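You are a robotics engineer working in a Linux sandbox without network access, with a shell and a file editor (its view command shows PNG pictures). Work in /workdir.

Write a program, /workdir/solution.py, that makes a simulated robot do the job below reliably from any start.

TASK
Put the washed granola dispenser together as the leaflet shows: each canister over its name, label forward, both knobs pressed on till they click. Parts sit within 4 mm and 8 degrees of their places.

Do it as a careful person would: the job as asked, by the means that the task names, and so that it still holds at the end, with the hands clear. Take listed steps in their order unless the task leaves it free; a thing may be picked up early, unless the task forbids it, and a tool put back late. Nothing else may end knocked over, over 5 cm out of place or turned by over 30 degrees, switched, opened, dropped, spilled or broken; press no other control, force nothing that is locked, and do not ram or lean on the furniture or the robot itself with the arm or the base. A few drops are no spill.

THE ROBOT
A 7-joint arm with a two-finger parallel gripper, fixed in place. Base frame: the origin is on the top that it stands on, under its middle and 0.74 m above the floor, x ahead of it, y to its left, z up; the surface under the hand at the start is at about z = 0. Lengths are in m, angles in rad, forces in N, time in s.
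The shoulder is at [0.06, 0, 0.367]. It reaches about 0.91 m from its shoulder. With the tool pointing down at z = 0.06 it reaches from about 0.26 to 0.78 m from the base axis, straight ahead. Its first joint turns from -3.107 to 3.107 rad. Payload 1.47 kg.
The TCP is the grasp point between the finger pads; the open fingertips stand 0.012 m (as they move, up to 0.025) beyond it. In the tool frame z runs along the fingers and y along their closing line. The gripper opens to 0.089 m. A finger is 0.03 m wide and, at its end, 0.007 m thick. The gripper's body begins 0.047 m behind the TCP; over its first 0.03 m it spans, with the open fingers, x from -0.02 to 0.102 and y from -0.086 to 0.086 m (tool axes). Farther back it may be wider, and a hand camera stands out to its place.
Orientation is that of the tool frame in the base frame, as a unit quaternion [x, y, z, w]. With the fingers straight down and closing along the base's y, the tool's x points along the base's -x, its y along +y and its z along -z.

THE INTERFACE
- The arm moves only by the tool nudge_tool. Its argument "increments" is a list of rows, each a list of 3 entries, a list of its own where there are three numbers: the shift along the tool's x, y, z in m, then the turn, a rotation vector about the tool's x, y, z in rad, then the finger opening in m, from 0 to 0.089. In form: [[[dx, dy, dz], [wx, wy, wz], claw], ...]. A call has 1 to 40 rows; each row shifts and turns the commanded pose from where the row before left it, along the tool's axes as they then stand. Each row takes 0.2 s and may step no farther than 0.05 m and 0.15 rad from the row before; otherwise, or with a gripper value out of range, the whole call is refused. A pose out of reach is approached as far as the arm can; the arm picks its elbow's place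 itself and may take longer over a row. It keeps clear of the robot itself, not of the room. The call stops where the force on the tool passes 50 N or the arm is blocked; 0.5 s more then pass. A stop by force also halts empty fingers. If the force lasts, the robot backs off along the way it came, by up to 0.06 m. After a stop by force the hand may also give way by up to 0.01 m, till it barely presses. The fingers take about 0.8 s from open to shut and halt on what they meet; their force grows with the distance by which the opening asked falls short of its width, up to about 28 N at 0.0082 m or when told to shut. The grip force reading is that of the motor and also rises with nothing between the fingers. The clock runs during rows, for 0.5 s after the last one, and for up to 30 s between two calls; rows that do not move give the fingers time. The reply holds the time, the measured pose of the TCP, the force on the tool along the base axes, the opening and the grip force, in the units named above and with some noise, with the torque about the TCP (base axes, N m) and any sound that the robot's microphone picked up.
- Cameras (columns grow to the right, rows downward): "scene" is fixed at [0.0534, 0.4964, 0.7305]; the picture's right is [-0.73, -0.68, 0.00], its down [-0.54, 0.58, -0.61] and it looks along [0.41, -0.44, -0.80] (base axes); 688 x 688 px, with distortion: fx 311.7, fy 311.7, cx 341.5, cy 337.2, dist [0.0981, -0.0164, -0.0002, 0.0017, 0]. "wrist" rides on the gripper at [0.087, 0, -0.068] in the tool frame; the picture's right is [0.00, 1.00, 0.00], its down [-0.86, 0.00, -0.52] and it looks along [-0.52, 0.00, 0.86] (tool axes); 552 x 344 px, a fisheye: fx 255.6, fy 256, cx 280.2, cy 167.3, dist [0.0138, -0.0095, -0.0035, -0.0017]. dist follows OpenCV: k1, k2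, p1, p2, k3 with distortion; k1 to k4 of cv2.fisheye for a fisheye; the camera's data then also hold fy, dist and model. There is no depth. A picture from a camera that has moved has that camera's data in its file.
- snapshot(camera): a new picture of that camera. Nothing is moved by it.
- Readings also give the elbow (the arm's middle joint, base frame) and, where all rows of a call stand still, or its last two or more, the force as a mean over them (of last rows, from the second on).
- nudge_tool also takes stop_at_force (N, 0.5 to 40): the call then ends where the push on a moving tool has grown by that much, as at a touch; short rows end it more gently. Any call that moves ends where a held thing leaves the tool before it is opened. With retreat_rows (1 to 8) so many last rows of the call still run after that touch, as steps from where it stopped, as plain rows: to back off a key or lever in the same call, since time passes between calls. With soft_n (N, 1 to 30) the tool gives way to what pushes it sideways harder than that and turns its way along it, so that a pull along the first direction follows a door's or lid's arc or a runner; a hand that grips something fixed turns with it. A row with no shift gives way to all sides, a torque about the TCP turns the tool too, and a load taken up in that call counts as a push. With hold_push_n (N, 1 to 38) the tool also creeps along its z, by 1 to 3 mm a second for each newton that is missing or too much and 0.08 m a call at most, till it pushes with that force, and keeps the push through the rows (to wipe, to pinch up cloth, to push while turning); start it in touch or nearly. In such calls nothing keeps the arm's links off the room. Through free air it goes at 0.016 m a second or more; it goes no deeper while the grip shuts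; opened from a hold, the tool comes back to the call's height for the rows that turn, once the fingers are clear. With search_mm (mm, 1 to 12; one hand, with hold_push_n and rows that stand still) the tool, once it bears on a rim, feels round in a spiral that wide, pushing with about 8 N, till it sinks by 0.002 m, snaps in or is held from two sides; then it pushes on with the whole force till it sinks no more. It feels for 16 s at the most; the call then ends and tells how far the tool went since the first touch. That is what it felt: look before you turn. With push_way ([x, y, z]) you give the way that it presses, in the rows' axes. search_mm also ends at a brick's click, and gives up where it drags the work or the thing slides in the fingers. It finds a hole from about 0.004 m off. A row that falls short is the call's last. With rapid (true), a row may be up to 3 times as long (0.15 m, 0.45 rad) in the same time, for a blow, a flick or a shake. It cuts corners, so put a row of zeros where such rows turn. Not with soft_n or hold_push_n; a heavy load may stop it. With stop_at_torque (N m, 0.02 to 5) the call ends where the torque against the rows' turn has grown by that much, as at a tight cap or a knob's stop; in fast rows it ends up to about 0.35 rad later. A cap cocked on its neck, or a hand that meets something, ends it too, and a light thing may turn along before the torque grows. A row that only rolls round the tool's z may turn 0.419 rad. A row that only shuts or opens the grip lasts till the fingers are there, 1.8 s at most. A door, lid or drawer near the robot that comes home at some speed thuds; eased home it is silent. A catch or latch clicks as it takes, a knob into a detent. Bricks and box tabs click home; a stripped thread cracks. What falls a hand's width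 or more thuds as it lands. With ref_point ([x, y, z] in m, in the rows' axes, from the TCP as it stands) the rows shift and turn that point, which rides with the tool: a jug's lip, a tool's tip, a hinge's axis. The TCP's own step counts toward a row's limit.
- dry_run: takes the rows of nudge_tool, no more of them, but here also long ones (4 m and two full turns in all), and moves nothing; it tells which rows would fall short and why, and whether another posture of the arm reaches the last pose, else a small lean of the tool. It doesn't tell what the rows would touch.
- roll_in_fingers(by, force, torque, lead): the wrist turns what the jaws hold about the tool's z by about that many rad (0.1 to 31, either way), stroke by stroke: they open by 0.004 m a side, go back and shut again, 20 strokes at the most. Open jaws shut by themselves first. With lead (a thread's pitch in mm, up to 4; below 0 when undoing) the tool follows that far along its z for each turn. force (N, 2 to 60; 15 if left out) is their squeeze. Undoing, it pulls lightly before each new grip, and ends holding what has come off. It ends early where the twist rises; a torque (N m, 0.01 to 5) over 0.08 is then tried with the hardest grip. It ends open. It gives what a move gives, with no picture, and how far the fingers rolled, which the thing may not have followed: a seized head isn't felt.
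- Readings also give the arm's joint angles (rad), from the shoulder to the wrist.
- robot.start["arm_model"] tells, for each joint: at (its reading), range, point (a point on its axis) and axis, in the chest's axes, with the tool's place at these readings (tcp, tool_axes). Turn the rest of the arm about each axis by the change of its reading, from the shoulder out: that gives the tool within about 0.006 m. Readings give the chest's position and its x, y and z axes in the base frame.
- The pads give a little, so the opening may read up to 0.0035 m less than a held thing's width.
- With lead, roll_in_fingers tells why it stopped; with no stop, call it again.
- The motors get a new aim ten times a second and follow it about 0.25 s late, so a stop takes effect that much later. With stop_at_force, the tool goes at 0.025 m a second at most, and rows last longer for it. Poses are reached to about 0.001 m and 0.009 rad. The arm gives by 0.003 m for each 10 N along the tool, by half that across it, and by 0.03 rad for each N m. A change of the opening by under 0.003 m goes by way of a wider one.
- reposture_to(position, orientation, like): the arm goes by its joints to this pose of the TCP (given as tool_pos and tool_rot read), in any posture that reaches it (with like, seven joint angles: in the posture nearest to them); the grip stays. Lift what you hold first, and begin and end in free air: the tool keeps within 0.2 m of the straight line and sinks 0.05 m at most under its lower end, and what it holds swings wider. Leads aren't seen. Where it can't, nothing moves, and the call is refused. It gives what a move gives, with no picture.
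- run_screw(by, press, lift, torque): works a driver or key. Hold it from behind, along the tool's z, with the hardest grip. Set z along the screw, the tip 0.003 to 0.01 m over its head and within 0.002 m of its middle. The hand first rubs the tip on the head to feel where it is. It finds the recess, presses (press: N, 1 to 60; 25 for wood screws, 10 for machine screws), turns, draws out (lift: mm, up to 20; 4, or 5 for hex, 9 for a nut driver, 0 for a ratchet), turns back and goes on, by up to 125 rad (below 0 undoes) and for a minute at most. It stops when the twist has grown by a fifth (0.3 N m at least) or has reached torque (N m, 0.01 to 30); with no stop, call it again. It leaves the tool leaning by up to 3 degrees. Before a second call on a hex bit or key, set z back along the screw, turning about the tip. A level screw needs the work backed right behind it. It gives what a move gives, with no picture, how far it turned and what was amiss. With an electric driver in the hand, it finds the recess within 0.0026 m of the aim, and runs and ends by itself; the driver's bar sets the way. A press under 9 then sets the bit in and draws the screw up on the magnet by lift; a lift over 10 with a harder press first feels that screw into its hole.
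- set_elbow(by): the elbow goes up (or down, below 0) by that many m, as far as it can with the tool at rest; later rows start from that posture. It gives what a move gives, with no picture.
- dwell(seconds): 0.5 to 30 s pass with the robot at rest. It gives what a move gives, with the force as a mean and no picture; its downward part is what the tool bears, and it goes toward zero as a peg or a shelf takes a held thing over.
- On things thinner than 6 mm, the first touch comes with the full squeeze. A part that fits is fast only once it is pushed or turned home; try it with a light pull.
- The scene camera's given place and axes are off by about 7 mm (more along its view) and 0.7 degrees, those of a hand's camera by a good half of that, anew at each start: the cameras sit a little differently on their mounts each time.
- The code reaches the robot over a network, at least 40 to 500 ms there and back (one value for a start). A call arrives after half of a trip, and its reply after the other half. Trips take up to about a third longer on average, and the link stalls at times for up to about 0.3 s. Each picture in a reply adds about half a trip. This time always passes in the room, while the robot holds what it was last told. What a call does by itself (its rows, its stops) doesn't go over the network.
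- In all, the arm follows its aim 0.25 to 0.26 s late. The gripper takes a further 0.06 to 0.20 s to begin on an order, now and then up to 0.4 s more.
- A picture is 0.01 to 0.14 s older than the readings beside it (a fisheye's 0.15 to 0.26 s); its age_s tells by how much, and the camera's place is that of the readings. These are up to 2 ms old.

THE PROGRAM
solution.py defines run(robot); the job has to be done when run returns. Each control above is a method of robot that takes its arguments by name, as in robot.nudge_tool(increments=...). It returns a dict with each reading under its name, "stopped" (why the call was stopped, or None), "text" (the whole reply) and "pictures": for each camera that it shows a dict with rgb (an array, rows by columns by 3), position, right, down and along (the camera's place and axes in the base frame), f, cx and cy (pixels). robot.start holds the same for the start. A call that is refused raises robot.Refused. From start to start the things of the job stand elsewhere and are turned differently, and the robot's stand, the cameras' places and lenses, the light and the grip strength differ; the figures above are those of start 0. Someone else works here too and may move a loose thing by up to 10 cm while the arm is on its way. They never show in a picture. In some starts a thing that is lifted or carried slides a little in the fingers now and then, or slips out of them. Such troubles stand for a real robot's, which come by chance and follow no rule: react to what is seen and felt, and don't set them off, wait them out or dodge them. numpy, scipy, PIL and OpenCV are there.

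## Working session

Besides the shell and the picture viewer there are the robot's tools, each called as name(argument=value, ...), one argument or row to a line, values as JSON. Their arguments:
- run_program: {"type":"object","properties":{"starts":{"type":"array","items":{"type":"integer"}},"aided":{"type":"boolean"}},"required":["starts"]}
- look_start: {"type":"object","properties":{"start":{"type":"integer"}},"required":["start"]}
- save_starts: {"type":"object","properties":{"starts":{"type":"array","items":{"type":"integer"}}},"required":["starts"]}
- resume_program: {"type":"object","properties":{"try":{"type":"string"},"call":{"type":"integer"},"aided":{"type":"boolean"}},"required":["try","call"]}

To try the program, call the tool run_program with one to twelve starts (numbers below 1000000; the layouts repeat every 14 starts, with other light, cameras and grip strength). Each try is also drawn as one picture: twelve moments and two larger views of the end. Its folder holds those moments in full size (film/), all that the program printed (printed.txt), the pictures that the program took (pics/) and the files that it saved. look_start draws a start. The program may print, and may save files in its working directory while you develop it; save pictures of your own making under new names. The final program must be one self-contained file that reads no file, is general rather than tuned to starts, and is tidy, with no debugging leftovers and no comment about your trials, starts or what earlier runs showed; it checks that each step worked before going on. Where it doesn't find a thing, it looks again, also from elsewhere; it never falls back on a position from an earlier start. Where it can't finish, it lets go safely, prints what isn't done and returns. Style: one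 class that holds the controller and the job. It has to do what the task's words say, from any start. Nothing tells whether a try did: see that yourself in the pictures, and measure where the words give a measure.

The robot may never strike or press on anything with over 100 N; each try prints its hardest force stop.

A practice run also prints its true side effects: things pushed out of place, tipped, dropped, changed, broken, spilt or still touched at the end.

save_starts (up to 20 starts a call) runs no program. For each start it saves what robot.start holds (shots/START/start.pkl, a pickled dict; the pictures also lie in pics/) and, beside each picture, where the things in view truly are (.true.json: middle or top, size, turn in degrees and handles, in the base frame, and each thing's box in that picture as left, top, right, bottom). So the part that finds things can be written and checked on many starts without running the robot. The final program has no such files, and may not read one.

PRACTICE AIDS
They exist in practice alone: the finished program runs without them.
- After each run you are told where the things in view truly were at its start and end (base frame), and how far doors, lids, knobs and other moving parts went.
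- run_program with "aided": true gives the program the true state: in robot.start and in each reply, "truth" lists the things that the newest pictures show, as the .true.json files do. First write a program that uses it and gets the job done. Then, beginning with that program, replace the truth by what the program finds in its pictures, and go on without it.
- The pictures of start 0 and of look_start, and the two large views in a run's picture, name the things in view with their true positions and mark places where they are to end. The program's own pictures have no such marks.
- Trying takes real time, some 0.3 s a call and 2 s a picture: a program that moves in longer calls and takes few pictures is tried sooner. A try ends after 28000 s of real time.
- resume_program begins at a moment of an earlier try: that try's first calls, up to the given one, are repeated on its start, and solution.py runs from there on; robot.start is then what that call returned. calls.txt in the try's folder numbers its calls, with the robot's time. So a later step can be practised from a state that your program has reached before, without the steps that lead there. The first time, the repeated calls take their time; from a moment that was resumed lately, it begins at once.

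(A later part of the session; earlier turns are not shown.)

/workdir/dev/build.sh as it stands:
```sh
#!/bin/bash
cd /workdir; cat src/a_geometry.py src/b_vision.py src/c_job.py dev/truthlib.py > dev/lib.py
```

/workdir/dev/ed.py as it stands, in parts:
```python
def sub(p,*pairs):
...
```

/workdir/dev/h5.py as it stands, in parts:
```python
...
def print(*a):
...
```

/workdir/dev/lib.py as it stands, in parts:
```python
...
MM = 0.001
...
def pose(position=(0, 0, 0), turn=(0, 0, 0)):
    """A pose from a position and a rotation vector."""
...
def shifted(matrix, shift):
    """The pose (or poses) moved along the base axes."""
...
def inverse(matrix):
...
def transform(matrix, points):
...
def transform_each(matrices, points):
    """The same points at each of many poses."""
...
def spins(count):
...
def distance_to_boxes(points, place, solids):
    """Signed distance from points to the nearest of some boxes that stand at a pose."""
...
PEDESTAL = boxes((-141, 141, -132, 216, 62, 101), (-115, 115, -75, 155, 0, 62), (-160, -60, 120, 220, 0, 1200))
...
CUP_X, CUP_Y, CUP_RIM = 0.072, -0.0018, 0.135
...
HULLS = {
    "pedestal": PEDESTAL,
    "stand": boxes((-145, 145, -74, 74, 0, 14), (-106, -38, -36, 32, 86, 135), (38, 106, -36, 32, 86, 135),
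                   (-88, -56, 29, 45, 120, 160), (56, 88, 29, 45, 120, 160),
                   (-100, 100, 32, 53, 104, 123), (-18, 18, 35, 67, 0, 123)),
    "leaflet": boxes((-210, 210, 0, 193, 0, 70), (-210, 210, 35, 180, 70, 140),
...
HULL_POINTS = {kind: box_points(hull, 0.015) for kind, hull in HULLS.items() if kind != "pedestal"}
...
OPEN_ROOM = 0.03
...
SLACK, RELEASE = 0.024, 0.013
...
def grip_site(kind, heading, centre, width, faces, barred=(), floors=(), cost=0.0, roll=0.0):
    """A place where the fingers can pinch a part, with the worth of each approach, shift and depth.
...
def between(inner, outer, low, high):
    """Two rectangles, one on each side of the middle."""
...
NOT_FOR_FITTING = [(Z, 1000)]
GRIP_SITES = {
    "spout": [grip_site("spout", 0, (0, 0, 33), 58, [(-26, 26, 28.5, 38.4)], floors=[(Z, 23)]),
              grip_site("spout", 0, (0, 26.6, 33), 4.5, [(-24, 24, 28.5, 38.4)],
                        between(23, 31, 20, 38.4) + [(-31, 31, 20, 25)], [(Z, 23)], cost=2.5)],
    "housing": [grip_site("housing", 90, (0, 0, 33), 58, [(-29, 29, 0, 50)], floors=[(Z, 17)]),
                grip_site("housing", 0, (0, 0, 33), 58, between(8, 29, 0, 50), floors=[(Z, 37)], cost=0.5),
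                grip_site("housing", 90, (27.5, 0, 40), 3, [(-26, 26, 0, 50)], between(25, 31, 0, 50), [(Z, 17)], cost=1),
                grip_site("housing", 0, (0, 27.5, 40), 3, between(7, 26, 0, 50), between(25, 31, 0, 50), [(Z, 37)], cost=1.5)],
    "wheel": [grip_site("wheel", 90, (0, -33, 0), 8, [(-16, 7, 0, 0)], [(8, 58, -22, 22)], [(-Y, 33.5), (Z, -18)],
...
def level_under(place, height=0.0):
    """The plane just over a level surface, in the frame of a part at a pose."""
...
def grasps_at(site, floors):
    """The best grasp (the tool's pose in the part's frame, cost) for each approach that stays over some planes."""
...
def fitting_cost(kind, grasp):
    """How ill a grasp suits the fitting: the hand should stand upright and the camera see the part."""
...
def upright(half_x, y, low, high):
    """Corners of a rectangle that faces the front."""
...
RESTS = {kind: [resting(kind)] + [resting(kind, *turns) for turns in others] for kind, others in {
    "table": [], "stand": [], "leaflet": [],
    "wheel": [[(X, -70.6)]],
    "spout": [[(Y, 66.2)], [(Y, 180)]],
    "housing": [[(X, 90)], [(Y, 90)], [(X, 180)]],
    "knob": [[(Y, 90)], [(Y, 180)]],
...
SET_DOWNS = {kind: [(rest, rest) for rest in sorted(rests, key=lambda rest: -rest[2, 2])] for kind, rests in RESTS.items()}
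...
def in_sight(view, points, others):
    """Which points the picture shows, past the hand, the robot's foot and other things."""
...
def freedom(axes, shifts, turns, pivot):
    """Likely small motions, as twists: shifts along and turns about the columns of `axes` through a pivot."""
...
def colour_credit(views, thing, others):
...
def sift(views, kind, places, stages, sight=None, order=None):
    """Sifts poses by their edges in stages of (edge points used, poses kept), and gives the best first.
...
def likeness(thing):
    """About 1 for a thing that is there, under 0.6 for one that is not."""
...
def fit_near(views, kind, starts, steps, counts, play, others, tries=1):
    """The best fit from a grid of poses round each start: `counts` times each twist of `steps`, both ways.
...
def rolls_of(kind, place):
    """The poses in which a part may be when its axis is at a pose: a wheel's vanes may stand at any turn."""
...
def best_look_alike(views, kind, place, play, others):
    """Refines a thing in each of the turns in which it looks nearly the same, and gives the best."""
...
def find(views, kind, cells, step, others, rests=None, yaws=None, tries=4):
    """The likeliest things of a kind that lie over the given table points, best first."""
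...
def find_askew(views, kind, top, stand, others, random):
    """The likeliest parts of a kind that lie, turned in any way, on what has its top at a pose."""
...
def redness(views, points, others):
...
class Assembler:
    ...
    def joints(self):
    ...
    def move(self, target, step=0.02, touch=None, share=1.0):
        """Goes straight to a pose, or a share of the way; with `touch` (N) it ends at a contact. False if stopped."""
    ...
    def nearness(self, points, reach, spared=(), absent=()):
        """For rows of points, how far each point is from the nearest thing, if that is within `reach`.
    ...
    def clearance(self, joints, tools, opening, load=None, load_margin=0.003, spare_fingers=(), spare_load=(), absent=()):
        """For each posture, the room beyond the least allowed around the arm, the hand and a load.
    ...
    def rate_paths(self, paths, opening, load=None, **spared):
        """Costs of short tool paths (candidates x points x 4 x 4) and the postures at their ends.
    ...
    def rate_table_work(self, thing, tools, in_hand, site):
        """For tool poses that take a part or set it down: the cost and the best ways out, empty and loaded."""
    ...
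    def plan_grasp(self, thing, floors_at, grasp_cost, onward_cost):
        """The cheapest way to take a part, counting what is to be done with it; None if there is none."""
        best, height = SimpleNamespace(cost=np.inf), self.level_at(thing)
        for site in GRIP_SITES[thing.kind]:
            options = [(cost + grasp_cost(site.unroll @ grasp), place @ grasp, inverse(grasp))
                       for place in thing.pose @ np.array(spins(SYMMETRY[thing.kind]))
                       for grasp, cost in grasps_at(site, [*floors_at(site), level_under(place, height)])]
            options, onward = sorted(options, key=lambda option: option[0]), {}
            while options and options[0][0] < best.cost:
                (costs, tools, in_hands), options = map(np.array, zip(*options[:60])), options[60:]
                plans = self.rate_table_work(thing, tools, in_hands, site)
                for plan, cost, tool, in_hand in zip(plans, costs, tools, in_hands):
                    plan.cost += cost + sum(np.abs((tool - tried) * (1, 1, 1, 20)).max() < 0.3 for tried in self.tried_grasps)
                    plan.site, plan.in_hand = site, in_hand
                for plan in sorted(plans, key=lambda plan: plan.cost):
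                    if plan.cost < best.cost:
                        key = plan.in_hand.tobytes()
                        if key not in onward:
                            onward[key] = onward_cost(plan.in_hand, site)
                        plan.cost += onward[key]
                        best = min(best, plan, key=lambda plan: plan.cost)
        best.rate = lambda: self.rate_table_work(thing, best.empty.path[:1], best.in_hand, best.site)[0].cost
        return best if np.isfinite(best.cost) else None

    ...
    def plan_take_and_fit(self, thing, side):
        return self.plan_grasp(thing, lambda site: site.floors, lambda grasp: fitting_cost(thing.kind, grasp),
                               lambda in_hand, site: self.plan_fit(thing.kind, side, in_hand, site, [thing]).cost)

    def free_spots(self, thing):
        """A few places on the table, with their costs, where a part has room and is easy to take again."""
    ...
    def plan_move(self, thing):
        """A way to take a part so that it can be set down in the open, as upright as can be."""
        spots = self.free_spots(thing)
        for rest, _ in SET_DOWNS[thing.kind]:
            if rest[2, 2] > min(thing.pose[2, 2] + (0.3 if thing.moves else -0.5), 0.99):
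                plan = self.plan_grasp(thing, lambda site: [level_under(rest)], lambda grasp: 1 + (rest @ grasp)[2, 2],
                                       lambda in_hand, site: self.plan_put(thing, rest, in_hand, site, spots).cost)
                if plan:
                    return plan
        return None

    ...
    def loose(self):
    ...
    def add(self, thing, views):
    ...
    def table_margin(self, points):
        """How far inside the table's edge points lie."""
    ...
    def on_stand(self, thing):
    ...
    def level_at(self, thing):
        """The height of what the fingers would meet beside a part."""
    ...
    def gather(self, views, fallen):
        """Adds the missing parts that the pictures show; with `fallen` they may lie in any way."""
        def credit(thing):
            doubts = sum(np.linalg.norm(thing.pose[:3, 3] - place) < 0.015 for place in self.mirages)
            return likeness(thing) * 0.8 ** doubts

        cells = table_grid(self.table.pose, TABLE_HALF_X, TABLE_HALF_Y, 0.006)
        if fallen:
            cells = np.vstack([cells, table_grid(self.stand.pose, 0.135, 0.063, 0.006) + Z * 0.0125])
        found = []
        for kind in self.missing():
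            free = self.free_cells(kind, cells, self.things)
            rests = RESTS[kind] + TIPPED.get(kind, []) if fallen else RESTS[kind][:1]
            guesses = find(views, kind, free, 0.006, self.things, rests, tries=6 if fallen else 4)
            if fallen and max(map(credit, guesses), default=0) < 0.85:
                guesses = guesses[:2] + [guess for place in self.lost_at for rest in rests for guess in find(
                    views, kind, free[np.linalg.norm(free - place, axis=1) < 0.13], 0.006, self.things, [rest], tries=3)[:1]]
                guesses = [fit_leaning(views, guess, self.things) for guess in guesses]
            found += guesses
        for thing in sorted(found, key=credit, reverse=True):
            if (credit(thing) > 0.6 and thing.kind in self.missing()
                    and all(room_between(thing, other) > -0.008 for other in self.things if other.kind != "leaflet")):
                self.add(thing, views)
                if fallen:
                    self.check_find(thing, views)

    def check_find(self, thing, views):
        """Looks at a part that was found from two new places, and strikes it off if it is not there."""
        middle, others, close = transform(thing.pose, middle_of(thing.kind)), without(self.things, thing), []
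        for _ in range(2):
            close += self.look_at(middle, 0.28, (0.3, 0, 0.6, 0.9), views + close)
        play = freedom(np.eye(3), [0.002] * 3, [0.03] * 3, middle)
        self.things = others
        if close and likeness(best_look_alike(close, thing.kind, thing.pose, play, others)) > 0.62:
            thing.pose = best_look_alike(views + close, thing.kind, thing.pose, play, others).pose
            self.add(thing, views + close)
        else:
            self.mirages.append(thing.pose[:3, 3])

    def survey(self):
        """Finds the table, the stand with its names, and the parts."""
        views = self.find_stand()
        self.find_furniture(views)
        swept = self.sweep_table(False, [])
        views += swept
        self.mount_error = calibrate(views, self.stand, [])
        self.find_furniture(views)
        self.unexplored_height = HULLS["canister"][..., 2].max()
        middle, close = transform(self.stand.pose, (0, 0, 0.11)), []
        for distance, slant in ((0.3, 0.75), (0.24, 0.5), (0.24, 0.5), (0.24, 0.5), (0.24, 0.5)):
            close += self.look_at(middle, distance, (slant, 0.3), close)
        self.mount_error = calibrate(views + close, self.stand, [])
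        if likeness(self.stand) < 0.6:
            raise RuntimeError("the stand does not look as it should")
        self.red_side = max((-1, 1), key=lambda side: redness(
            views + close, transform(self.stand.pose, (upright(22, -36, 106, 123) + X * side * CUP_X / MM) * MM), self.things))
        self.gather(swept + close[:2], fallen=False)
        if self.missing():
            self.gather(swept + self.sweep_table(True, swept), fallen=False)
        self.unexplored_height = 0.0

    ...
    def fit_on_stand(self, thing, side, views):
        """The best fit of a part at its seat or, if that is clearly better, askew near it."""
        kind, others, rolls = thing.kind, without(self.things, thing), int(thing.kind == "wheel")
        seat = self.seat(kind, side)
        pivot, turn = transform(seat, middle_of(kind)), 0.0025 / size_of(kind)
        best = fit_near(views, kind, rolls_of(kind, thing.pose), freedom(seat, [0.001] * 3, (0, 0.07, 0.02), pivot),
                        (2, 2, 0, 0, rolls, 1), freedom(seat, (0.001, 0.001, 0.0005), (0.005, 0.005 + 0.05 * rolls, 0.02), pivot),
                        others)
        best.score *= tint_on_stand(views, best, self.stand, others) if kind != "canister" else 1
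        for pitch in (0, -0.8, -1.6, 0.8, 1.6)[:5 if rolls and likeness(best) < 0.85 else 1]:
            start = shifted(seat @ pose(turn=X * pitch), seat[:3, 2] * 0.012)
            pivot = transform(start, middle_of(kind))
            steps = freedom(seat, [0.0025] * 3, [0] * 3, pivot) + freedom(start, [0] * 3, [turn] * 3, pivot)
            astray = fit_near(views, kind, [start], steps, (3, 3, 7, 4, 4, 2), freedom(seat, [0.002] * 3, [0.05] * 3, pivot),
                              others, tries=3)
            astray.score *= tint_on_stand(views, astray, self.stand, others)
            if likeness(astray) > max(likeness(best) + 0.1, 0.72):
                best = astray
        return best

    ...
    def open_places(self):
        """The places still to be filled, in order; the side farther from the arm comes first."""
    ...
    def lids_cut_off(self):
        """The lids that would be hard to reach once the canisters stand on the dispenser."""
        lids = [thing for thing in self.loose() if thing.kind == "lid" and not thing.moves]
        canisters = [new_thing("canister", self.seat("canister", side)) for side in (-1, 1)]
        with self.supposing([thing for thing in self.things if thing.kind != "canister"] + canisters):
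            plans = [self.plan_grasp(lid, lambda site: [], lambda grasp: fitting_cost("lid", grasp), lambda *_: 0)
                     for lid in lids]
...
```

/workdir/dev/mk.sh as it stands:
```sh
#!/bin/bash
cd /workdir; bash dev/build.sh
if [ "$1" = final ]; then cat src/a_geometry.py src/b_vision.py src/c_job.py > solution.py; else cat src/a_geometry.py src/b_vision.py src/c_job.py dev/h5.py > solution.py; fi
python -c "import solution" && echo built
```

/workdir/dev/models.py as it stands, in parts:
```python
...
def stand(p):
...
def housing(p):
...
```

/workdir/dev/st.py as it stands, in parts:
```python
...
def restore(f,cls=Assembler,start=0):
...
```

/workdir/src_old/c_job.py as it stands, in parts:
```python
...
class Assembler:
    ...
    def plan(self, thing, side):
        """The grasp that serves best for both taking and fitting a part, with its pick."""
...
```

```bash
cd /workdir/dev; cat ed.py | head -30; cat > z2.py <<'EOF'
from ed import *
sub('a','''between(23, 31, 20, 38.4) + [(-31, 31, 20, 25)], [(Z, 23)], cost=2.5)],''',
'''between(23, 31, 20, 38.4) + [(-31, 31, 20, 25)], [(Z, 23)], cost=2.5),
              grip_site("spout", 0, (0, 0, 19), 38.4, [(-16, 16, 3, 35)], floors=NOT_FOR_FITTING, cost=3, roll=90)],''',
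'''[(Z, 37)], cost=1.5)],''','''[(Z, 37)], cost=1.5),
                grip_site("housing", 0, (0, 0, 25), 50, between(26, 29, -4, 54) + [(-26, 26, -4, -1), (-26, 26, 51, 54)],
                          floors=NOT_FOR_FITTING, cost=3, roll=90)],''')
sub('c','''options = [(cost + grasp_cost(site.unroll @ grasp), place''','''options = [(cost + grasp_cost(grasp, site), place''',
'''lambda site: site.floors, lambda grasp: fitting_cost(thing.kind, grasp),''','''lambda site: site.floors, lambda grasp, site: fitting_cost(thing.kind, site.unroll @ grasp),''',
'''lambda grasp: 1 + (rest @ grasp)[2, 2],''','''lambda grasp, _: 1 + (rest @ grasp)[2, 2],''',
'''lambda grasp: fitting_cost("lid", grasp)''','''lambda grasp, _: fitting_cost("lid", grasp)''',
'''        if close and likeness(best_look_alike(close, thing.kind, thing.pose, play, others)) > 0.62:
            thing.pose = best_look_alike(views + close, thing.kind, thing.pose, play, others).pose
            self.add(thing, views + close)
        else:
            self.mirages.append(thing.pose[:3, 3])
''','''        like = likeness(best_look_alike(close, thing.kind, thing.pose, play, others)) if close else 0
        if like < 0.62:
            self.mirages.append(thing.pose[:3, 3])
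        elif like > 0.8 or thing.kind == "canister" or self.vain_searches:
            thing.pose = best_look_alike(views + close, thing.kind, thing.pose, play, others).pose
            self.add(thing, views + close)
''','''and strikes it off if it is not there."""''','''and strikes it off if it is not there.

        A poor match counts only for a clear canister, or once a search has been in vain."""''')
EOF
./py z2.py; bash build.sh; cat > z3.py <<'EOF'
from st import *
import time
for f in sys.argv[1:]:
    A=restore('/workdir/runs/'+f+'.pkl'); t=[t for t in A.loose() if A.on_stand(t)][0]
    t0=time.time(); side=A.open_places()[0][1]
    for p in (A.plan_take_and_fit(t,side),A.plan_move(t)):
        print(f,p and (round(p.cost,2),[i for i,s in enumerate(GRIP_SITES[t.kind]) if s is p.site],np.degrees(np.arccos(-p.empty.path[0][2,2])).round(),p.empty.path[0][:3,3].round(3)),round(time.time()-t0,1))
EOF
./py z3.py 034_start79/s0101 034_start79/s0232 034_start79/s0482 032_start83/s0186
```

```text
def sub(p,*pairs):
    p='/workdir/src/'+{'a':'a_geometry.py','b':'b_vision.py','c':'c_job.py','h':'../dev/h5.py','k':'../dev/kin.py'}[p]
    s=open(p).read()
    for a,b in zip(pairs[::2],pairs[1::2]):
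        assert s.count(a)==1,(s.count(a),a)
        s=s.replace(a,b)
    open(p,'w').write(s)
def cut(p,first,after,new):
    """replace from the text `first` up to (not including) the text `after`"""
    p='/workdir/src/'+{'a':'a_geometry.py','b':'b_vision.py','c':'c_job.py','h':'../dev/h5.py','k':'../dev/kin.py'}[p]
    s=open(p).read(); assert s.count(first)==1,(s.count(first),first); i=s.index(first); j=s.index(after,i+len(first))
    open(p,'w').write(s[:i]+new+s[j:])
034_start79/s0101 (np.float64(5.25), [1], np.float64(75.0), array([0.34, 0.12, 0.17])) 1.4
034_start79/s0101 (np.float64(4.99), [1], np.float64(75.0), array([0.34, 0.12, 0.17])) 1.4
034_start79/s0232 None 0.4
034_start79/s0232 (np.float64(9.14), [2], np.float64(90.0), array([0.36, 0.1 , 0.16])) 0.4
034_start79/s0482 None 0.7
034_start79/s0482 (np.float64(9.92), [2], np.float64(91.0), array([0.37, 0.1 , 0.17])) 0.7
032_start83/s0186 (np.float64(5.82), [1], np.float64(39.0), array([0.56, 0.08, 0.18])) 2.0
032_start83/s0186 (np.float64(6.02), [1], np.float64(39.0), array([0.56, 0.08, 0.18])) 2.0
```

```bash
cd /workdir/dev; cat > z4.py <<'EOF'
from st import *
A=restore('/workdir/runs/034_start79/s0232.pkl'); t=[t for t in A.loose() if A.on_stand(t)][0]
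print((inverse(A.stand.pose)@t.pose).round(3))
site=GRIP_SITES['spout'][2]; h=A.level_at(t); spots=A.free_spots(t)
for rest,_ in SET_DOWNS['spout']:
    print('rest',rest[2,2].round(2))
    G=grasps_at(site,[level_under(rest),level_under(t.pose,h)])
    if not G: continue
    tools=np.array([t.pose@g for g,c in G]); ih=np.array([inverse(g) for g,c in G])
    P=A.rate_table_work(t,tools,ih,site)
    first=A.rate_paths(tools[:,None],site.width+SLACK,spare_fingers=[t])[0]
    print([(int(np.degrees(np.arccos(-T[2,2]))),round(float(c),1),round(float(f),1),round(float(p.cost),1)) for T,(g,c),p,f in zip(tools,G,P,first)])
EOF
./py z4.py
```

```text
[[ 0.41  0.63 -0.66 -0.05]
 [ 0.62  0.34  0.71 -0.02]
 [ 0.68 -0.69 -0.25  0.15]
 [ 0.    0.    0.    1.  ]]
rest 1.0
rest 0.4
rest -0.17
[(84, 5.7, 1.7, 3.7), (84, 5.7, 1.8, 3.8), (92, 5.7, 2.0, 2.2), (92, 5.7, 1.5, 2.1)]
rest -1.0
```

```bash
cd /workdir/dev; cat > z4.py <<'EOF'
from st import *
A=restore('/workdir/runs/034_start79/s0232.pkl'); t=[t for t in A.loose() if A.on_stand(t)][0]
site=GRIP_SITES['spout'][2]; h=A.level_at(t); spots=A.free_spots(t)
for rest in [r for r,_ in SET_DOWNS['spout']]+[None]:
  print('rest',rest is not None and rest[2,2].round(2))
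  for sp in spins(4)[:1 if rest is None else 4]:
    P0=t.pose@sp
    G=grasps_at(site,[level_under(P0,h)]+([level_under(rest)] if rest is not None else []))[::2]
    if not G: continue
    tools=np.array([P0@g for g,c in G]); ih=np.array([inverse(g) for g,c in G])
    P=A.rate_table_work(t,tools,ih,site)
    first=A.rate_paths(tools[:,None],site.width+SLACK,spare_fingers=[t])[0]
    print([(int(np.degrees(np.arccos(-T[2,2]))),round(float(c),1),round(float(f),1),round(float(p.cost),1)) for T,(g,c),p,f in zip(tools,G,P,first)])
EOF
./py z4.py
```

```text
rest 1.0
rest 0.4
[(70, 5.3, inf, inf), (62, 5.0, inf, inf), (55, 5.2, inf, inf), (47, 5.1, inf, inf), (40, 5.2, inf, inf), (32, 5.1, inf, inf), (25, 4.9, inf, inf), (19, 4.7, inf, inf), (15, 4.5, inf, inf), (14, 4.2, inf, inf), (17, 4.5, inf, inf), (23, 4.8, inf, inf), (29, 5.1, inf, inf), (36, 5.1, inf, inf), (44, 5.1, inf, inf), (51, 5.2, 2.6, inf), (59, 5.1, inf, inf), (66, 5.0, 2.7, inf), (74, 5.0, 2.5, inf), (82, 5.1, 1.9, inf), (90, 5.4, 1.9, 2.2)]
[(49, 5.2, inf, inf), (57, 5.2, inf, inf), (65, 5.1, inf, inf), (72, 5.6, inf, inf), (95, 5.6, inf, inf), (87, 5.3, inf, inf), (80, 4.9, inf, inf), (72, 4.9, inf, inf), (64, 5.0, inf, inf), (57, 5.2, inf, inf), (49, 5.1, inf, inf), (41, 5.2, inf, inf), (34, 5.1, inf, inf), (27, 4.9, inf, inf), (21, 4.7, inf, inf), (16, 4.5, inf, inf), (14, 4.4, inf, inf), (16, 4.5, inf, inf), (21, 4.8, inf, inf), (27, 5.0, inf, inf), (34, 5.1, inf, inf), (42, 5.2, inf, inf)]
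rest -0.17
[(84, 5.7, 1.7, 3.7), (92, 5.7, 2.0, 2.2)]
[(70, 4.9, inf, inf), (62, 5.0, inf, inf), (55, 5.2, inf, inf), (47, 5.1, inf, inf), (40, 5.2, inf, inf), (32, 5.1, inf, inf), (25, 4.9, inf, inf), (19, 4.7, inf, inf), (15, 4.4, inf, inf), (14, 4.2, inf, inf), (17, 4.5, inf, inf), (23, 4.8, inf, inf), (29, 5.1, inf, inf), (36, 5.1, inf, inf), (44, 5.1, inf, inf), (51, 5.2, 2.6, inf), (59, 5.1, inf, inf), (66, 5.0, 2.7, inf), (74, 5.0, 2.5, inf), (82, 5.1, 1.9, inf), (90, 5.4, 1.9, 2.2)]
[(49, 5.2, inf, inf), (57, 5.2, inf, inf), (65, 5.1, inf, inf), (95, 5.6, inf, inf), (87, 5.3, inf, inf), (80, 4.9, inf, inf), (72, 4.9, inf, inf), (64, 5.0, inf, inf), (57, 5.2, inf, inf), (49, 5.1, inf, inf), (41, 5.2, inf, inf), (34, 5.1, inf, inf), (27, 4.9, inf, inf), (21, 4.7, inf, inf), (16, 4.4, inf, inf), (14, 4.3, inf, inf), (16, 4.5, inf, inf), (21, 4.8, inf, inf), (27, 5.0, inf, inf), (34, 5.1, inf, inf), (42, 5.2, inf, inf)]
[(89, 5.6, inf, inf)]
rest -1.0
rest False
[(91, 5.5, inf, inf), (84, 5.1, inf, inf), (76, 5.0, inf, inf), (68, 5.0, inf, inf), (60, 5.1, inf, inf), (53, 5.2, inf, inf), (45, 5.1, inf, inf), (38, 5.1, inf, inf), (31, 5.1, inf, inf), (24, 4.9, inf, inf), (18, 4.6, inf, inf), (14, 4.3, inf, inf), (15, 4.4, inf, inf), (18, 4.6, inf, inf), (24, 4.9, inf, inf), (31, 5.1, inf, inf), (38, 5.1, inf, inf), (46, 5.1, inf, inf), (53, 5.2, 2.4, inf), (61, 5.1, 2.7, inf), (68, 4.9, 2.7, inf), (76, 5.0, 2.2, inf), (84, 5.1, 1.9, 3.5), (92, 5.6, 1.9, 2.1)]
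```

```bash
cd /workdir; bash dev/mk.sh; python dev/rs.py housing 029_start83:123 029_start80:224 029_start79:154 029_start79:259; python -c "import solution"; rm -f log.txt
```

```text
built
```

resume_program(
  try="029_start79",
  call=259,
)

```text
start 79: the program ran to its end; ended at 1068 s after 311 calls; force stops 0; side effects: none; picture: runs/035_start79/film.png
truly, at the start (base frame, m): black spout middle [0.364, 0.313, 0.019], turned 144.0 degrees; wheel housing middle [0.299, -0.012, 0.025], turned 78.0 degrees; paddle wheel middle [0.185, -0.038, 0.02], turned 15.0 degrees; granola canister middle [0.242, 0.271, 0.068], turned 1.0 degrees; canister lid middle [0.181, 0.116, 0.016], turned 82.0 degrees; black spout middle [0.591, -0.083, 0.019], turned 108.0 degrees; wheel housing middle [0.763, -0.076, 0.025], turned -142.0 degrees; paddle wheel middle [0.675, -0.002, 0.02], turned -2.0 degrees; muesli canister middle [0.679, 0.185, 0.068], turned 85.0 degrees; canister lid middle [0.878, 0.184, 0.016], turned 131.0 degrees; ribbed knob middle [0.415, -0.008, 0.011], turned -150.0 degrees; ribbed knob middle [0.512, -0.063, 0.011], turned 26.0 degrees
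truly, at the end (base frame, m): black spout middle [0.378, 0.12, 0.106], turned -90.0 degrees; wheel housing middle [0.299, -0.012, 0.025], turned 78.0 degrees; paddle wheel middle [0.185, -0.038, 0.02], turned 15.0 degrees; granola canister middle [0.242, 0.271, 0.068], turned 1.0 degrees; canister lid middle [0.181, 0.116, 0.016], turned 82.0 degrees; black spout middle [0.522, 0.12, 0.106], turned 0.0 degrees; wheel housing middle [0.763, -0.076, 0.025], turned -142.0 degrees; paddle wheel middle [0.675, -0.002, 0.02], turned -2.0 degrees; muesli canister middle [0.679, 0.185, 0.068], turned 85.0 degrees; canister lid middle [0.878, 0.184, 0.016], turned 131.0 degrees; ribbed knob middle [0.415, -0.008, 0.011], turned -150.0 degrees; ribbed knob middle [0.512, -0.063, 0.011], turned 26.0 degrees; dispenser stand middle [0.45, 0.121, 0.08], turned 0.0 degrees
^^^^^^^^^^^^^^^^^^^^^
KeyError: 'until'
```

```bash
cd /workdir; d=$(ls -d runs/* | tail -1); grep -v -E "^   (stand|leaflet|housing|canister|lid|wheel|knob) " $d/log.txt | cut -c1-140 | grep -v -E "check spout.*False|ADV" | head -70
```

```text
SEARCH ['spout'] [array([0.3919, 0.1035, 0.    ])]
  searched cpu 81.885 missing ['spout']
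   spout [0.523 0.12  0.087] like 1.0 0 no truth 0
   p025_search_dispenser seated spout False misfit 2.25 1.297 no truth like 0.57 3
PRINT Setback ondisp p025_search_dispenser 1.113 no truth
   p027_inspect seated spout False misfit 68.099 89.631 no truth like 1.08 2
   p029_inspect seated spout False misfit 68.618 89.278 no truth like 1.088 4
PRINT Setback: the spout does not sit in its place.
TAKE spout [0.399 0.097 0.148] cost 5.299 lean 74 t 671.7 call 107 cpu 122
   p030_follow_part follow spout 1.062 no truth like [(1.01, 30), (0.52, 170), (0.69, 251), (0.2, 134)] 
   STOP 115 nudge_tool 15 4 move/feel_way/take/take/advance t 695.2 [0.3586, 0.134, 0.2048] F [0.0, 0.8, -0.1] op 0.0283 0.0 stopped in row 
   STOP 116 nudge_tool 36 4 move/feel_way/take/take/advance t 696.6 [0.3589, 0.1343, 0.2044] F [0.2, 0.6, 0.9] op 0.0283 0.1 stopped in row 
PRINT Setback: the fingers met something on their way to the spout.
TAKE spout [0.398 0.097 0.148] cost 5.378 lean 74 t 699.1 call 118 cpu 123
   p031_follow_part follow spout False no truth like [(0.49, 170)] 
PRINT Setback: the spout is not where it was.
SEARCH ['spout'] [array([0.39770393, 0.0967355 , 0.        ])]
  searched cpu 91.424 missing ['spout']
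   spout [0.523 0.12  0.087] like 1.0 0 no truth 0
   p059_search_dispenser seated spout False misfit 3.398 0.816 no truth like 0.565 3
PRINT Setback ondisp p059_search_dispenser 1.156 no truth
   p061_inspect seated spout False misfit 68.354 105.889 no truth like 1.168 2
   p063_inspect seated spout False misfit 67.947 105.741 no truth like 1.112 4
PRINT Setback: the spout does not sit in its place.
TAKE spout [0.4   0.098 0.147] cost 10.247 lean 90 t 938.1 call 232 cpu 258
   p064_follow_part follow spout 1.388 no truth like [(1.04, 156), (0.24, 98), (0.23, 36), (0.09, 328)] 
   p065_follow_part follow spout 0.271 no truth like [(0.97, 158), (0.02, 201), (0.04, 272), (0.02, 221)] 
   gripped 0.038
PUT spout
   p066_put_down hand 1 steady 1.02 no truth slid 1.03 no truth shift [-3.5  0.7  1.3] turn 0.4
   p067_follow_part follow spout 0.876 no truth like [(1.35, 140), (1.34, 130), (0.55, 140), (0.29, 170)] 
TAKE spout [0.457 0.34  0.015] cost 4.492 lean 10 t 1008.7 call 269 cpu 262
   p068_follow_part follow spout 0.626 no truth like [(1.12, 351), (1.11, 351), (0.08, 309), (0.09, 302)] 
   p069_follow_part follow spout 0.437 no truth like [(0.89, 428), (0.9, 425), (0.19, 157), (0.22, 150)] 
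   gripped 0.058
   REFUSED 287 reposture_to it found no way there; nothing moved
   p070_insert hand 1 steady 0.89 no truth slid 0.96 no truth shift [-0.2 -0.4 -0.6] turn 1.4
   p071_has_slid hand 1 steady 0.89 no truth slid 0.92 no truth shift [ 1.4 -0.3 -1.9] turn 0.8
   press spout True left 1.167 clicked False
   p073_inspect seated spout True misfit 0.955 0.238 no truth like 1.081 2
Traceback (most recent call last):
  File "solution.py", line 2255, in run
    try: A.run()
         ~~~~~^^
  File "solution.py", line 2098, in run
    self.advance()
    ~~~~~~~~~~~~^^
  File "solution.py", line 2224, in advance
    if s.open_places()[0][0]==UNTIL: raise KeyError('until')
                                     ^^^^^^^^^^^^^^^^^^^^^^^
KeyError: 'until'

END t 1067.6 cpu 273.737 pics 74 calls 310
```

```bash
cd /workdir; awk 'length>120 {print FILENAME":"FNR": "length": "$0}' src/*.py | sed 's/^src\///; s/  \+/ /g' | cut -c1-175; bash dev/mk.sh final; python -m pyflakes solution.py 2>&1 | head; python - <<'EOF'
import ast,re,collections
s=open('/workdir/solution.py').read(); t=ast.parse(s)
names=[n.name for n in ast.walk(t) if isinstance(n,(ast.FunctionDef,ast.ClassDef))]+[x.id for n in t.body if isinstance(n,ast.Assign) for tt in n.targets for x in ast.walk(tt) if isinstance(x,ast.Name)]
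print([n for n in names if len(re.findall(r'\b'+n+r'\b',s))<2])
print([a for a in set(re.findall(r'self\.(\w+) =',s)) if len(re.findall(r'\.'+a+r'\b',s))<2])
EOF
```

```text
a_geometry.py:296: 122: grip_site("housing", 90, (27.5, 0, 40), 3, [(-26, 26, 0, 50)], between(25, 31, 0, 50), [(Z, 17)], cost=1),
a_geometry.py:297: 126: grip_site("housing", 0, (0, 27.5, 40), 3, between(7, 26, 0, 50), between(25, 31, 0, 50), [(Z, 37)], cost=1.5),
a_geometry.py:298: 121: grip_site("housing", 0, (0, 0, 25), 50, between(26, 29, -4, 54) + [(-26, 26, -4, -1), (-26, 26, 51, 54)],
b_vision.py:187: 123: SET_DOWNS = {kind: [(rest, rest) for rest in sorted(rests, key=lambda rest: -rest[2, 2])] for kind, rests in RESTS.items()}
b_vision.py:422: 123: cap, socket = (colours_at(views, transform(thing.pose, disc(8, z) * MM), [thing, *others])[1] for z in (22.2, 0.5))
b_vision.py:534: 121: rough = fit_near(near, kind, [shifted(thing.pose, Z * 2 * step)], freedom(np.eye(3), [step] * 3, [0.08] * 3, middle),
b_vision.py:554: 121: order = sift(views, kind, left, ((400, len(left)),), [in_sight(view, middles + Z * 0.015, others) for view in views])
b_vision.py:577: 129: turns = np.array([pose(turn=turn) @ pose(-middle) for turn in Rotation.from_quat(random.normal(size=(4000, 4))).as_rotvec()])
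b_vision.py:589: 130: left = left[(np.linalg.norm((left - left[0])[:, :3, 3], axis=1) > 0.35 * size) | (left[:, :3, 2] @ left[0, :3, 2] < 0.93)]
c_job.py:111: 124: distance = np.minimum(np.maximum(column, np.abs(z - 0.27) - 0.17), z - self.unexplored_height + 0.02 * bool(spared))
c_job.py:119: 123: distance[near] = np.minimum(distance[near], distance_to_boxes(points[near], thing.pose, HULLS[thing.kind]))
c_job.py:122: 122: def clearance(self, joints, tools, opening, load=None, load_margin=0.003, spare_fingers=(), spare_load=(), absent=()):
c_job.py:155: 127: return np.maximum(places[:, 2] - 0.05, 0.01) * np.interp(self.table_margin(places), [-0.03, 0.03, 0.25], [240, 36, 12])
c_job.py:231: 121: room[good] = np.minimum(room[good], self.clearance(joints[good], paths[good, k], opening, carried, **spared))
c_job.py:242: 128: + 3 * (self.clearance(joints, tools, self.opening) < OPEN_ROOM) + 3 * np.maximum(np.abs(joints[:, 0]) - 1.4, 0))
c_job.py:260: 124: room = self.nearness(transform_each(thing.pose[None], HULL_POINTS[thing.kind]), OPEN_ROOM, spared["spare_load"])
c_job.py:295: 126: plan.cost += cost + sum(np.abs((tool - tried) * (1, 1, 1, 20)).max() < 0.3 for tried in self.tried_grasps)
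c_job.py:323: 130: return self.plan_grasp(thing, lambda site: site.floors, lambda grasp, site: fitting_cost(thing.kind, site.unroll @ grasp),
c_job.py:339: 126: cost[(room < 0.6 * size) | (np.linalg.norm((cells - thing.pose[:3, 3])[:, :2], axis=1) < 0.04 * thing.moves)] = np.inf
c_job.py:367: 122: plan = self.plan_grasp(thing, lambda site: [level_under(rest)], lambda grasp, _: 1 + (rest @ grasp)[2, 2],
c_job.py:375: 144: shifts = np.array([length * (self.stand.pose @ spin)[:3, 0] for length in (0.2, 0.14, 0.1, 0.06, 0.03) for spin in spins(16)] + [0 * X])
c_job.py:377: 124: merit = (self.nearness(ends[:, None] + Z * 0.11, 0.11, absent=[thing])[:, 0] - 0.15 * np.linalg.norm(shifts, axis=1)
c_job.py:378: 132: - np.maximum(np.abs(np.linalg.norm(ends, axis=1) - 0.48) - 0.15, 0) - np.maximum(0.1 - self.table_margin(ends), 0))
c_job.py:382: 125: return [shifts[k] for k in np.argsort(-merit) if merit[k] > merit[-1] + 0.008 and room[k] > min(room[-1], 0) - 0.003]
c_job.py:385: 123: """For poses of the shut hand behind a part: the cost of the push, the way in from behind and its first posture."""
c_job.py:400: 128: turns = np.vstack([shifted(turns, Z * lift - back * turns[:, :3, 2]) for lift, back in product((0, 0.008), (0, 0.012))])
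c_job.py:404: 124: overlap = np.where(fingers[..., 2] < outline[:, 2].max(), fingers @ way, -1).max(axis=1) - (outline @ way).min()
c_job.py:544: 126: room = np.minimum(self.table_margin(cells) + radius - 0.008, distance_to_boxes(cells + Z * 0.03, np.eye(4), PEDESTAL))
c_job.py:566: 125: views, kind, free[np.linalg.norm(free - place, axis=1) < 0.13], 0.006, self.things, [rest], tries=3)[:1]]
c_job.py:608: 127: views + close, transform(self.stand.pose, (upright(22, -36, 106, 123) + X * side * CUP_X / MM) * MM), self.things))
c_job.py:637: 125: fits, empty = find_askew(views, kind, top, self.stand, self.things, self.random), (kind, side) not in self.fitted
c_job.py:671: 122: if likeness(best) < max(likeness(here) * (1 if turned_over else colour_credit([view], here, others)) + 0.12, 0.7):
c_job.py:706: 129: swung = [pads @ pose(turn=Y * angle) @ inverse(pads) @ place for angle in np.linspace(0, sag, round(abs(sag) / 0.4) + 1)]
c_job.py:737: 130: (2, 2, 0, 0, rolls, 1), freedom(seat, (0.001, 0.001, 0.0005), (0.005, 0.005 + 0.05 * rolls, 0.02), pivot),
c_job.py:744: 125: astray = fit_near(views, kind, [start], steps, (3, 3, 7, 4, 4, 2), freedom(seat, [0.002] * 3, [0.05] * 3, pivot),
c_job.py:843: 125: """Feels a wheel into its housing. If it lands on a wall or on the cup's tab, it is tried a little along its axis."""
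c_job.py:851: 125: """Presses a knob onto its shaft till it clicks. If it binds, it is gripped anew, so that the shaft sets it straight.
c_job.py:860: 130: self.move(shifted(self.tool, -way * (before + 0.004 + 0.0007 * force)), 0.0006, touch=max(force - max(pushing, 0), 2))
c_job.py:960: 121: """Moves a part to where it is easier to take, or else a part that is in its way. False if there is no way to."""
built
python3.13: No module named pyflakes
['__init__']
[]
```

```bash
cd /workdir/dev; cat > z5.py <<'EOF'
from ed import *
sub('a',
'''grip_site("housing", 90, (27.5, 0, 40), 3, [(-26, 26, 0, 50)], between(25, 31, 0, 50), [(Z, 17)], cost=1),''',
'''grip_site("housing", 90, (27.5, 0, 40), 3, [(-26, 26, 0, 50)],
                          between(25, 31, 0, 50), [(Z, 17)], cost=1),''',
'''grip_site("housing", 0, (0, 27.5, 40), 3, between(7, 26, 0, 50), between(25, 31, 0, 50), [(Z, 37)], cost=1.5),''',
'''grip_site("housing", 0, (0, 27.5, 40), 3, between(7, 26, 0, 50),
                          between(25, 31, 0, 50), [(Z, 37)], cost=1.5),''',
'''grip_site("housing", 0, (0, 0, 25), 50, between(26, 29, -4, 54) + [(-26, 26, -4, -1), (-26, 26, 51, 54)],
''','''grip_site("housing", 0, (0, 0, 25), 50,
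                          between(26, 29, -4, 54) + [(-26, 26, -4, -1), (-26, 26, 51, 54)],
''')
sub('b',
'''key=lambda rest: -rest[2, 2])] for kind, rests in RESTS.items()}''','''key=lambda rest: -rest[2, 2])]
             for kind, rests in RESTS.items()}''',
'''[thing, *others])[1] for z in (22.2, 0.5))''','''[thing, *others])[1]
                       for z in (22.2, 0.5))''',
'''    rough = fit_near(near, kind, [shifted(thing.pose, Z * 2 * step)], freedom(np.eye(3), [step] * 3, [0.08] * 3, middle),
                     (4, 4, 2, 5, 5, 2), play, others, tries=3)''',
'''    rough = fit_near(near, kind, [shifted(thing.pose, Z * 2 * step)],
                     freedom(np.eye(3), [step] * 3, [0.08] * 3, middle), (4, 4, 2, 5, 5, 2), play, others, tries=3)''',
'''    order = sift(views, kind, left, ((400, len(left)),), [in_sight(view, middles + Z * 0.015, others) for view in views])''',
'''    sight = [in_sight(view, middles + Z * 0.015, others) for view in views]
    order = sift(views, kind, left, ((400, len(left)),), sight)''',
'''    turns = np.array([pose(turn=turn) @ pose(-middle) for turn in Rotation.from_quat(random.normal(size=(4000, 4))).as_rotvec()])
    left = []
''','''    any_way = Rotation.from_quat(random.normal(size=(4000, 4))).as_rotvec()
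    turns, left = np.array([pose(turn=turn) @ pose(-middle) for turn in any_way]), []
''',
'''        left = left[(np.linalg.norm((left - left[0])[:, :3, 3], axis=1) > 0.35 * size) | (left[:, :3, 2] @ left[0, :3, 2] < 0.93)]
''','''        apart = np.linalg.norm((left - left[0])[:, :3, 3], axis=1) > 0.35 * size
        left = left[apart | (left[:, :3, 2] @ left[0, :3, 2] < 0.93)]
''')
sub('c',
'''        distance = np.minimum(np.maximum(column, np.abs(z - 0.27) - 0.17), z - self.unexplored_height + 0.02 * bool(spared))
''','''        floor = self.unexplored_height - 0.02 * bool(spared)
        distance = np.minimum(np.maximum(column, np.abs(z - 0.27) - 0.17), z - floor)
''',
'''                distance[near] = np.minimum(distance[near], distance_to_boxes(points[near], thing.pose, HULLS[thing.kind]))
''','''                gaps = distance_to_boxes(points[near], thing.pose, HULLS[thing.kind])
                distance[near] = np.minimum(distance[near], gaps)
''',
'''load=None, load_margin=0.003, spare_fingers=(), spare_load=(), absent=()):''','''load=None, load_margin=0.003,
                  spare_fingers=(), spare_load=(), absent=()):''',
'''        return np.maximum(places[:, 2] - 0.05, 0.01) * np.interp(self.table_margin(places), [-0.03, 0.03, 0.25], [240, 36, 12])
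''','''        risk_by_height = np.interp(self.table_margin(places), [-0.03, 0.03, 0.25], [240, 36, 12])
        return np.maximum(places[:, 2] - 0.05, 0.01) * risk_by_height
''',
'''            room[good] = np.minimum(room[good], self.clearance(joints[good], paths[good, k], opening, carried, **spared))
''','''            room_here = self.clearance(joints[good], paths[good, k], opening, carried, **spared)
            room[good] = np.minimum(room[good], room_here)
''',
'''< OPEN_ROOM) + 3 * np.maximum(np.abs(joints[:, 0]) - 1.4, 0))''','''< OPEN_ROOM)
                + 3 * np.maximum(np.abs(joints[:, 0]) - 1.4, 0))''',
'''            room = self.nearness(transform_each(thing.pose[None], HULL_POINTS[thing.kind]), OPEN_ROOM, spared["spare_load"])
''','''            room = self.nearness(transform(thing.pose, HULL_POINTS[thing.kind])[None], OPEN_ROOM, spared["spare_load"])
''',
'''                    plan.cost += cost + sum(np.abs((tool - tried) * (1, 1, 1, 20)).max() < 0.3 for tried in self.tried_grasps)
                    plan.site, plan.in_hand = site, in_hand
''','''                    repeats = sum(np.abs((tool - tried) * (1, 1, 1, 20)).max() < 0.3 for tried in self.tried_grasps)
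                    plan.cost, plan.site, plan.in_hand = plan.cost + cost + repeats, site, in_hand
''',
'''lambda site: site.floors, lambda grasp, site:''','''lambda site: site.floors,
                               lambda grasp, site:''',
'''        cost[(room < 0.6 * size) | (np.linalg.norm((cells - thing.pose[:3, 3])[:, :2], axis=1) < 0.04 * thing.moves)] = np.inf
''','''        same_place = np.linalg.norm((cells - thing.pose[:3, 3])[:, :2], axis=1) < 0.04 * thing.moves
        cost[(room < 0.6 * size) | same_place] = np.inf
''',
'''lambda site: [level_under(rest)], lambda grasp, _:''','''lambda site: [level_under(rest)],
                                       lambda grasp, _:''',
'''        shifts = np.array([length * (self.stand.pose @ spin)[:3, 0] for length in (0.2, 0.14, 0.1, 0.06, 0.03) for spin in spins(16)] + [0 * X])
''','''        ways = (self.stand.pose @ np.array(spins(16)))[:, :3, 0]
        shifts = np.vstack([length * ways for length in (0.2, 0.14, 0.1, 0.06, 0.03)] + [np.zeros(3)])
''',
'''        merit = (self.nearness(ends[:, None] + Z * 0.11, 0.11, absent=[thing])[:, 0] - 0.15 * np.linalg.norm(shifts, axis=1)
                 - np.maximum(np.abs(np.linalg.norm(ends, axis=1) - 0.48) - 0.15, 0) - np.maximum(0.1 - self.table_margin(ends), 0))
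''','''        merit = (self.nearness(ends[:, None] + Z * 0.11, 0.11, absent=[thing])[:, 0]
                 - 0.15 * np.linalg.norm(shifts, axis=1) - np.maximum(0.1 - self.table_margin(ends), 0)
                 - np.maximum(np.abs(np.linalg.norm(ends, axis=1) - 0.48) - 0.15, 0))
''',
'''        return [shifts[k] for k in np.argsort(-merit) if merit[k] > merit[-1] + 0.008 and room[k] > min(room[-1], 0) - 0.003]
''','''        useful = (merit > merit[-1] + 0.008) & (room > min(room[-1], 0) - 0.003)
        return [shifts[k] for k in np.argsort(-merit) if useful[k]]
''',
'''the cost of the push, the way in from behind and its first posture."""''','''the cost of the push, the way in and its first posture."""''',
'''back * turns[:, :3, 2]) for lift, back in product((0, 0.008), (0, 0.012))])''','''back * turns[:, :3, 2])
                           for lift, back in product((0, 0.008), (0, 0.012))])''',
'''            overlap = np.where(fingers[..., 2] < outline[:, 2].max(), fingers @ way, -1).max(axis=1) - (outline @ way).min()
''','''            front = np.where(fingers[..., 2] < outline[:, 2].max(), fingers @ way, -1).max(axis=1)
            overlap = front - (outline @ way).min()
''',
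'''radius - 0.008, distance_to_boxes(cells + Z * 0.03, np.eye(4), PEDESTAL))''','''radius - 0.008,
                          distance_to_boxes(cells + Z * 0.03, np.eye(4), PEDESTAL))''',
'''                guesses = guesses[:2] + [guess for place in self.lost_at for rest in rests for guess in find(
                    views, kind, free[np.linalg.norm(free - place, axis=1) < 0.13], 0.006, self.things, [rest], tries=3)[:1]]
''','''                guesses = guesses[:2]
                for place, rest in product(self.lost_at, rests):
                    near = free[np.linalg.norm(free - place, axis=1) < 0.13]
                    guesses += find(views, kind, near, 0.006, self.things, [rest], tries=3)[:1]
''',
'''        self.red_side = max((-1, 1), key=lambda side: redness(
            views + close, transform(self.stand.pose, (upright(22, -36, 106, 123) + X * side * CUP_X / MM) * MM), self.things))
''','''        names = {side: transform(self.stand.pose, upright(22, -36, 106, 123) * MM + X * side * CUP_X)
                 for side in (-1, 1)}
        self.red_side = max(names, key=lambda side: redness(views + close, names[side], self.things))
''',
'''            fits, empty = find_askew(views, kind, top, self.stand, self.things, self.random), (kind, side) not in self.fitted
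''','''            fits = find_askew(views, kind, top, self.stand, self.things, self.random)
            empty = (kind, side) not in self.fitted
''',
'''        if likeness(best) < max(likeness(here) * (1 if turned_over else colour_credit([view], here, others)) + 0.12, 0.7):
''','''        credit = 1 if turned_over else colour_credit([view], here, others)
        if likeness(best) < max(likeness(here) * credit + 0.12, 0.7):
''',
'''@ inverse(pads) @ place for angle in np.linspace(0, sag''','''@ inverse(pads) @ place
                 for angle in np.linspace(0, sag''',
'''        best = fit_near(views, kind, rolls_of(kind, thing.pose), freedom(seat, [0.001] * 3, (0, 0.07, 0.02), pivot),
                        (2, 2, 0, 0, rolls, 1), freedom(seat, (0.001, 0.001, 0.0005), (0.005, 0.005 + 0.05 * rolls, 0.02), pivot),
                        others)
''','''        steps = freedom(seat, [0.001] * 3, (0, 0.07, 0.02), pivot)
        play = freedom(seat, (0.001, 0.001, 0.0005), (0.005, 0.005 + 0.05 * rolls, 0.02), pivot)
        best = fit_near(views, kind, rolls_of(kind, thing.pose), steps, (2, 2, 0, 0, rolls, 1), play, others)
''',
'''            astray = fit_near(views, kind, [start], steps, (3, 3, 7, 4, 4, 2), freedom(seat, [0.002] * 3, [0.05] * 3, pivot),
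                              others, tries=3)
''','''            play = freedom(seat, [0.002] * 3, [0.05] * 3, pivot)
            astray = fit_near(views, kind, [start], steps, (3, 3, 7, 4, 4, 2), play, others, tries=3)
''',
'''"""Feels a wheel into its housing. If it lands on a wall or on the cup's tab, it is tried a little along its axis."""''',
'''"""Feels a wheel into its housing. If it lands on a wall or the cup's tab, it is tried along its axis."""''',
'''        """Presses a knob onto its shaft till it clicks. If it binds, it is gripped anew, so that the shaft sets it straight.

        With no click heard, it has to stand a pull."""''','''        """Presses a knob onto its shaft till it clicks; with no click heard, it has to stand a pull.

        If it binds, it is gripped anew, so that the shaft sets it straight."""''',
'''            self.move(shifted(self.tool, -way * (before + 0.004 + 0.0007 * force)), 0.0006, touch=max(force - max(pushing, 0), 2))
''','''            self.move(shifted(self.tool, -way * (before + 0.004 + 0.0007 * force)), 0.0006,
                      touch=max(force - max(pushing, 0), 2))
''',
'''"""Moves a part to where it is easier to take, or else a part that is in its way. False if there is no way to."""''',
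'''"""Moves a part to where it is easier to take, or else a part that is in its way. False if it can't."""''')
EOF
./py z5.py; cd ..; awk 'length>120 {print FILENAME":"FNR": "length": "$0}' src/*.py; bash dev/mk.sh final; cd dev; (./py kin.py 0 1 2 3 4 5 6 > k1.txt 2>&1 &) ; ./py kin.py 7 8 9 10 11 12 13 > k2.txt 2>&1; sleep 20; cat k1.txt k2.txt | cut -c1-200 | tail -40
```

```text
built
0  sp0.8/0 sp1.0/8 ho0.4/0 hoB1.6/0 wh1.4/15 whA1.9/19 kn1.6/56 kn3.4/24 caC1.0/15 ca0.7/0 liA0.8/16 liA1.7/40 {'The dispenser is put together.': 1} bad 1 19s
1  sp0.8/0 sp0.9/0 ho0.5/7 ho1.0/15 wh1.3/16 wh1.7/7 kn1.7/56 kn3.2/15 caC1.6/0>put li4.7/40>put caA0.7/0 ca0.9/0 li1.1/32 li1.6/15 {'The dispenser is put together.': 1} bad 0 43s
2  sp0.8/0 sp1.0/0 ho0.4/0 ho1.5/15 wh1.4/16 wh1.6/15 kn1.7/48 kn3.8/32 caA0.8/7 ca0.7/0 liC1.0/15 li2.3/48[rt 5 3s] {'The dispenser is put together.': 1} bad 0 24s
3  sp0.8/0 sp0.8/0 ho0.6/8 ho0.8/7 wh1.4/15 whB1.9/19 kn1.7/48 kn1.7/55 caC0.7/0 ca0.7/0 liA0.9/15 liB1.2/32 {'The dispenser is put together.': 1} bad 0 23s
4  sp0.8/0 sp1.3/15 ho0.5/7 ho2.0/24 wh1.4/7 wh1.5/8 kn1.8/48 kn2.1/48 li3.8/32>put caA0.7/0 ca1.6/15 liB0.2/0 liC0.5/15 {'The dispenser is put together.': 1} bad 1 28s
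5  sp1.0/0 ho3.4/7>put spA8.3/40>put sp1.2/7 ho0.4/0 ho0.6/7 wh1.4/15 whC3.3/34 kn2.3/48 kn4.2/31 caC0.7/0 caC0.8/0 li0.3/7 liC0.7/15 {'The dispenser is put together.': 1} bad 1 37s
7  sp0.9/0 sp3.1/24 ho0.4/0 ho0.4/0 wh1.4/15 whA1.9/19 kn1.7/56 kn3.8/32 liA3.2/32>put caA1.3/15 caA0.7/0 liB0.1/0 liA0.7/15 {'The dispenser is put together.': 1} bad 0 26s
8  sp0.9/0 sp1.4/15 ho0.4/0 ho3.7/40 wh1.4/15 whB3.1/23 kn1.8/47 kn3.6/15 ca1.4/24 ca0.8/7 liB1.3/24 liA1.9/40 {'The dispenser is put together.': 1} bad 0 22s
9  sp0.8/0 sp1.0/7 ho0.4/0 ho1.0/15 wh1.4/15 whD2.6/34 kn1.8/48 kn2.2/48 liC2.8/32>put li4.0/48>put caA0.7/0 ca0.7/0 liA0.1/0 liC0.5/15 {'The dispenser is put together.': 1} bad 1 29s
10  sp0.8/0 sp1.0/8 ho0.5/8 hoB1.5/0 wh1.4/15 whB1.9/19 kn1.8/48 kn2.5/40 liB3.1/32>put caC0.7/0 ca1.0/15 liC0.2/0 liB0.3/7 {'The dispenser is put together.': 1} bad 0 27s
11  sp1.0/7 sp1.0/7 ho1.3/7 hoB4.5/24 wh1.4/16 whD3.2/34 kn2.2/48 kn3.8/32 caA0.7/0 ca0.7/0 li0.5/15 liC2.5/31 {'The dispenser is put together.': 1} bad 0 20s
12  sp1.0/0 sp1.2/7 ho2.0/40 hoC6.5/24 wh1.4/15 whD2.5/34 kn2.0/48 kn4.2/32 caA0.7/0 ca0.7/0 li0.3/7 liC1.0/16 {'The dispenser is put together.': 1} bad 0 23s
13  sp0.8/0 sp0.9/0 ho0.7/8 hoB1.5/0 wh1.4/15 whB1.9/19 kn1.7/56 kn2.1/48 liA4.4/31>put caB0.7/0 caC0.8/7 liC0.3/7 liA1.4/24 {'The dispenser is put together.': 1} bad 0 30s
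```

```bash
cd /workdir/dev; sleep 15; tail -1 k1.txt | cut -c1-200; grep -n "bad" kin.py | cut -c1-260
```

```text
5  sp1.0/0 ho3.4/7>put spA8.3/40>put sp1.2/7 ho0.4/0 ho0.6/7 wh1.4/15 whC3.3/34 kn2.3/48 kn4.2/31 caC0.7/0 caC0.8/0 li0.3/7 liC0.7/15 {'The dispenser is put together.': 1} bad 1 37s
6:        s.start=S; s.arm=arm_from(S); s.q=np.array(S['joint angles']); s.T=pose(S['tool_pos'],Rotation.from_quat(S['tool_rot']).as_rotvec()); s.op=0.089; s.w=0; s.bad=0
10:        q,ok=solve_joints(s.arm,s.T[None],s.q[None]); s.q=q[0]; s.bad+=not ok[0]
55:    print(i,k.out,dict(collections.Counter(b.getvalue().strip().split('\n'))),'bad',R.bad,'%.0fs'%(time.time()-t0),flush=True)
```

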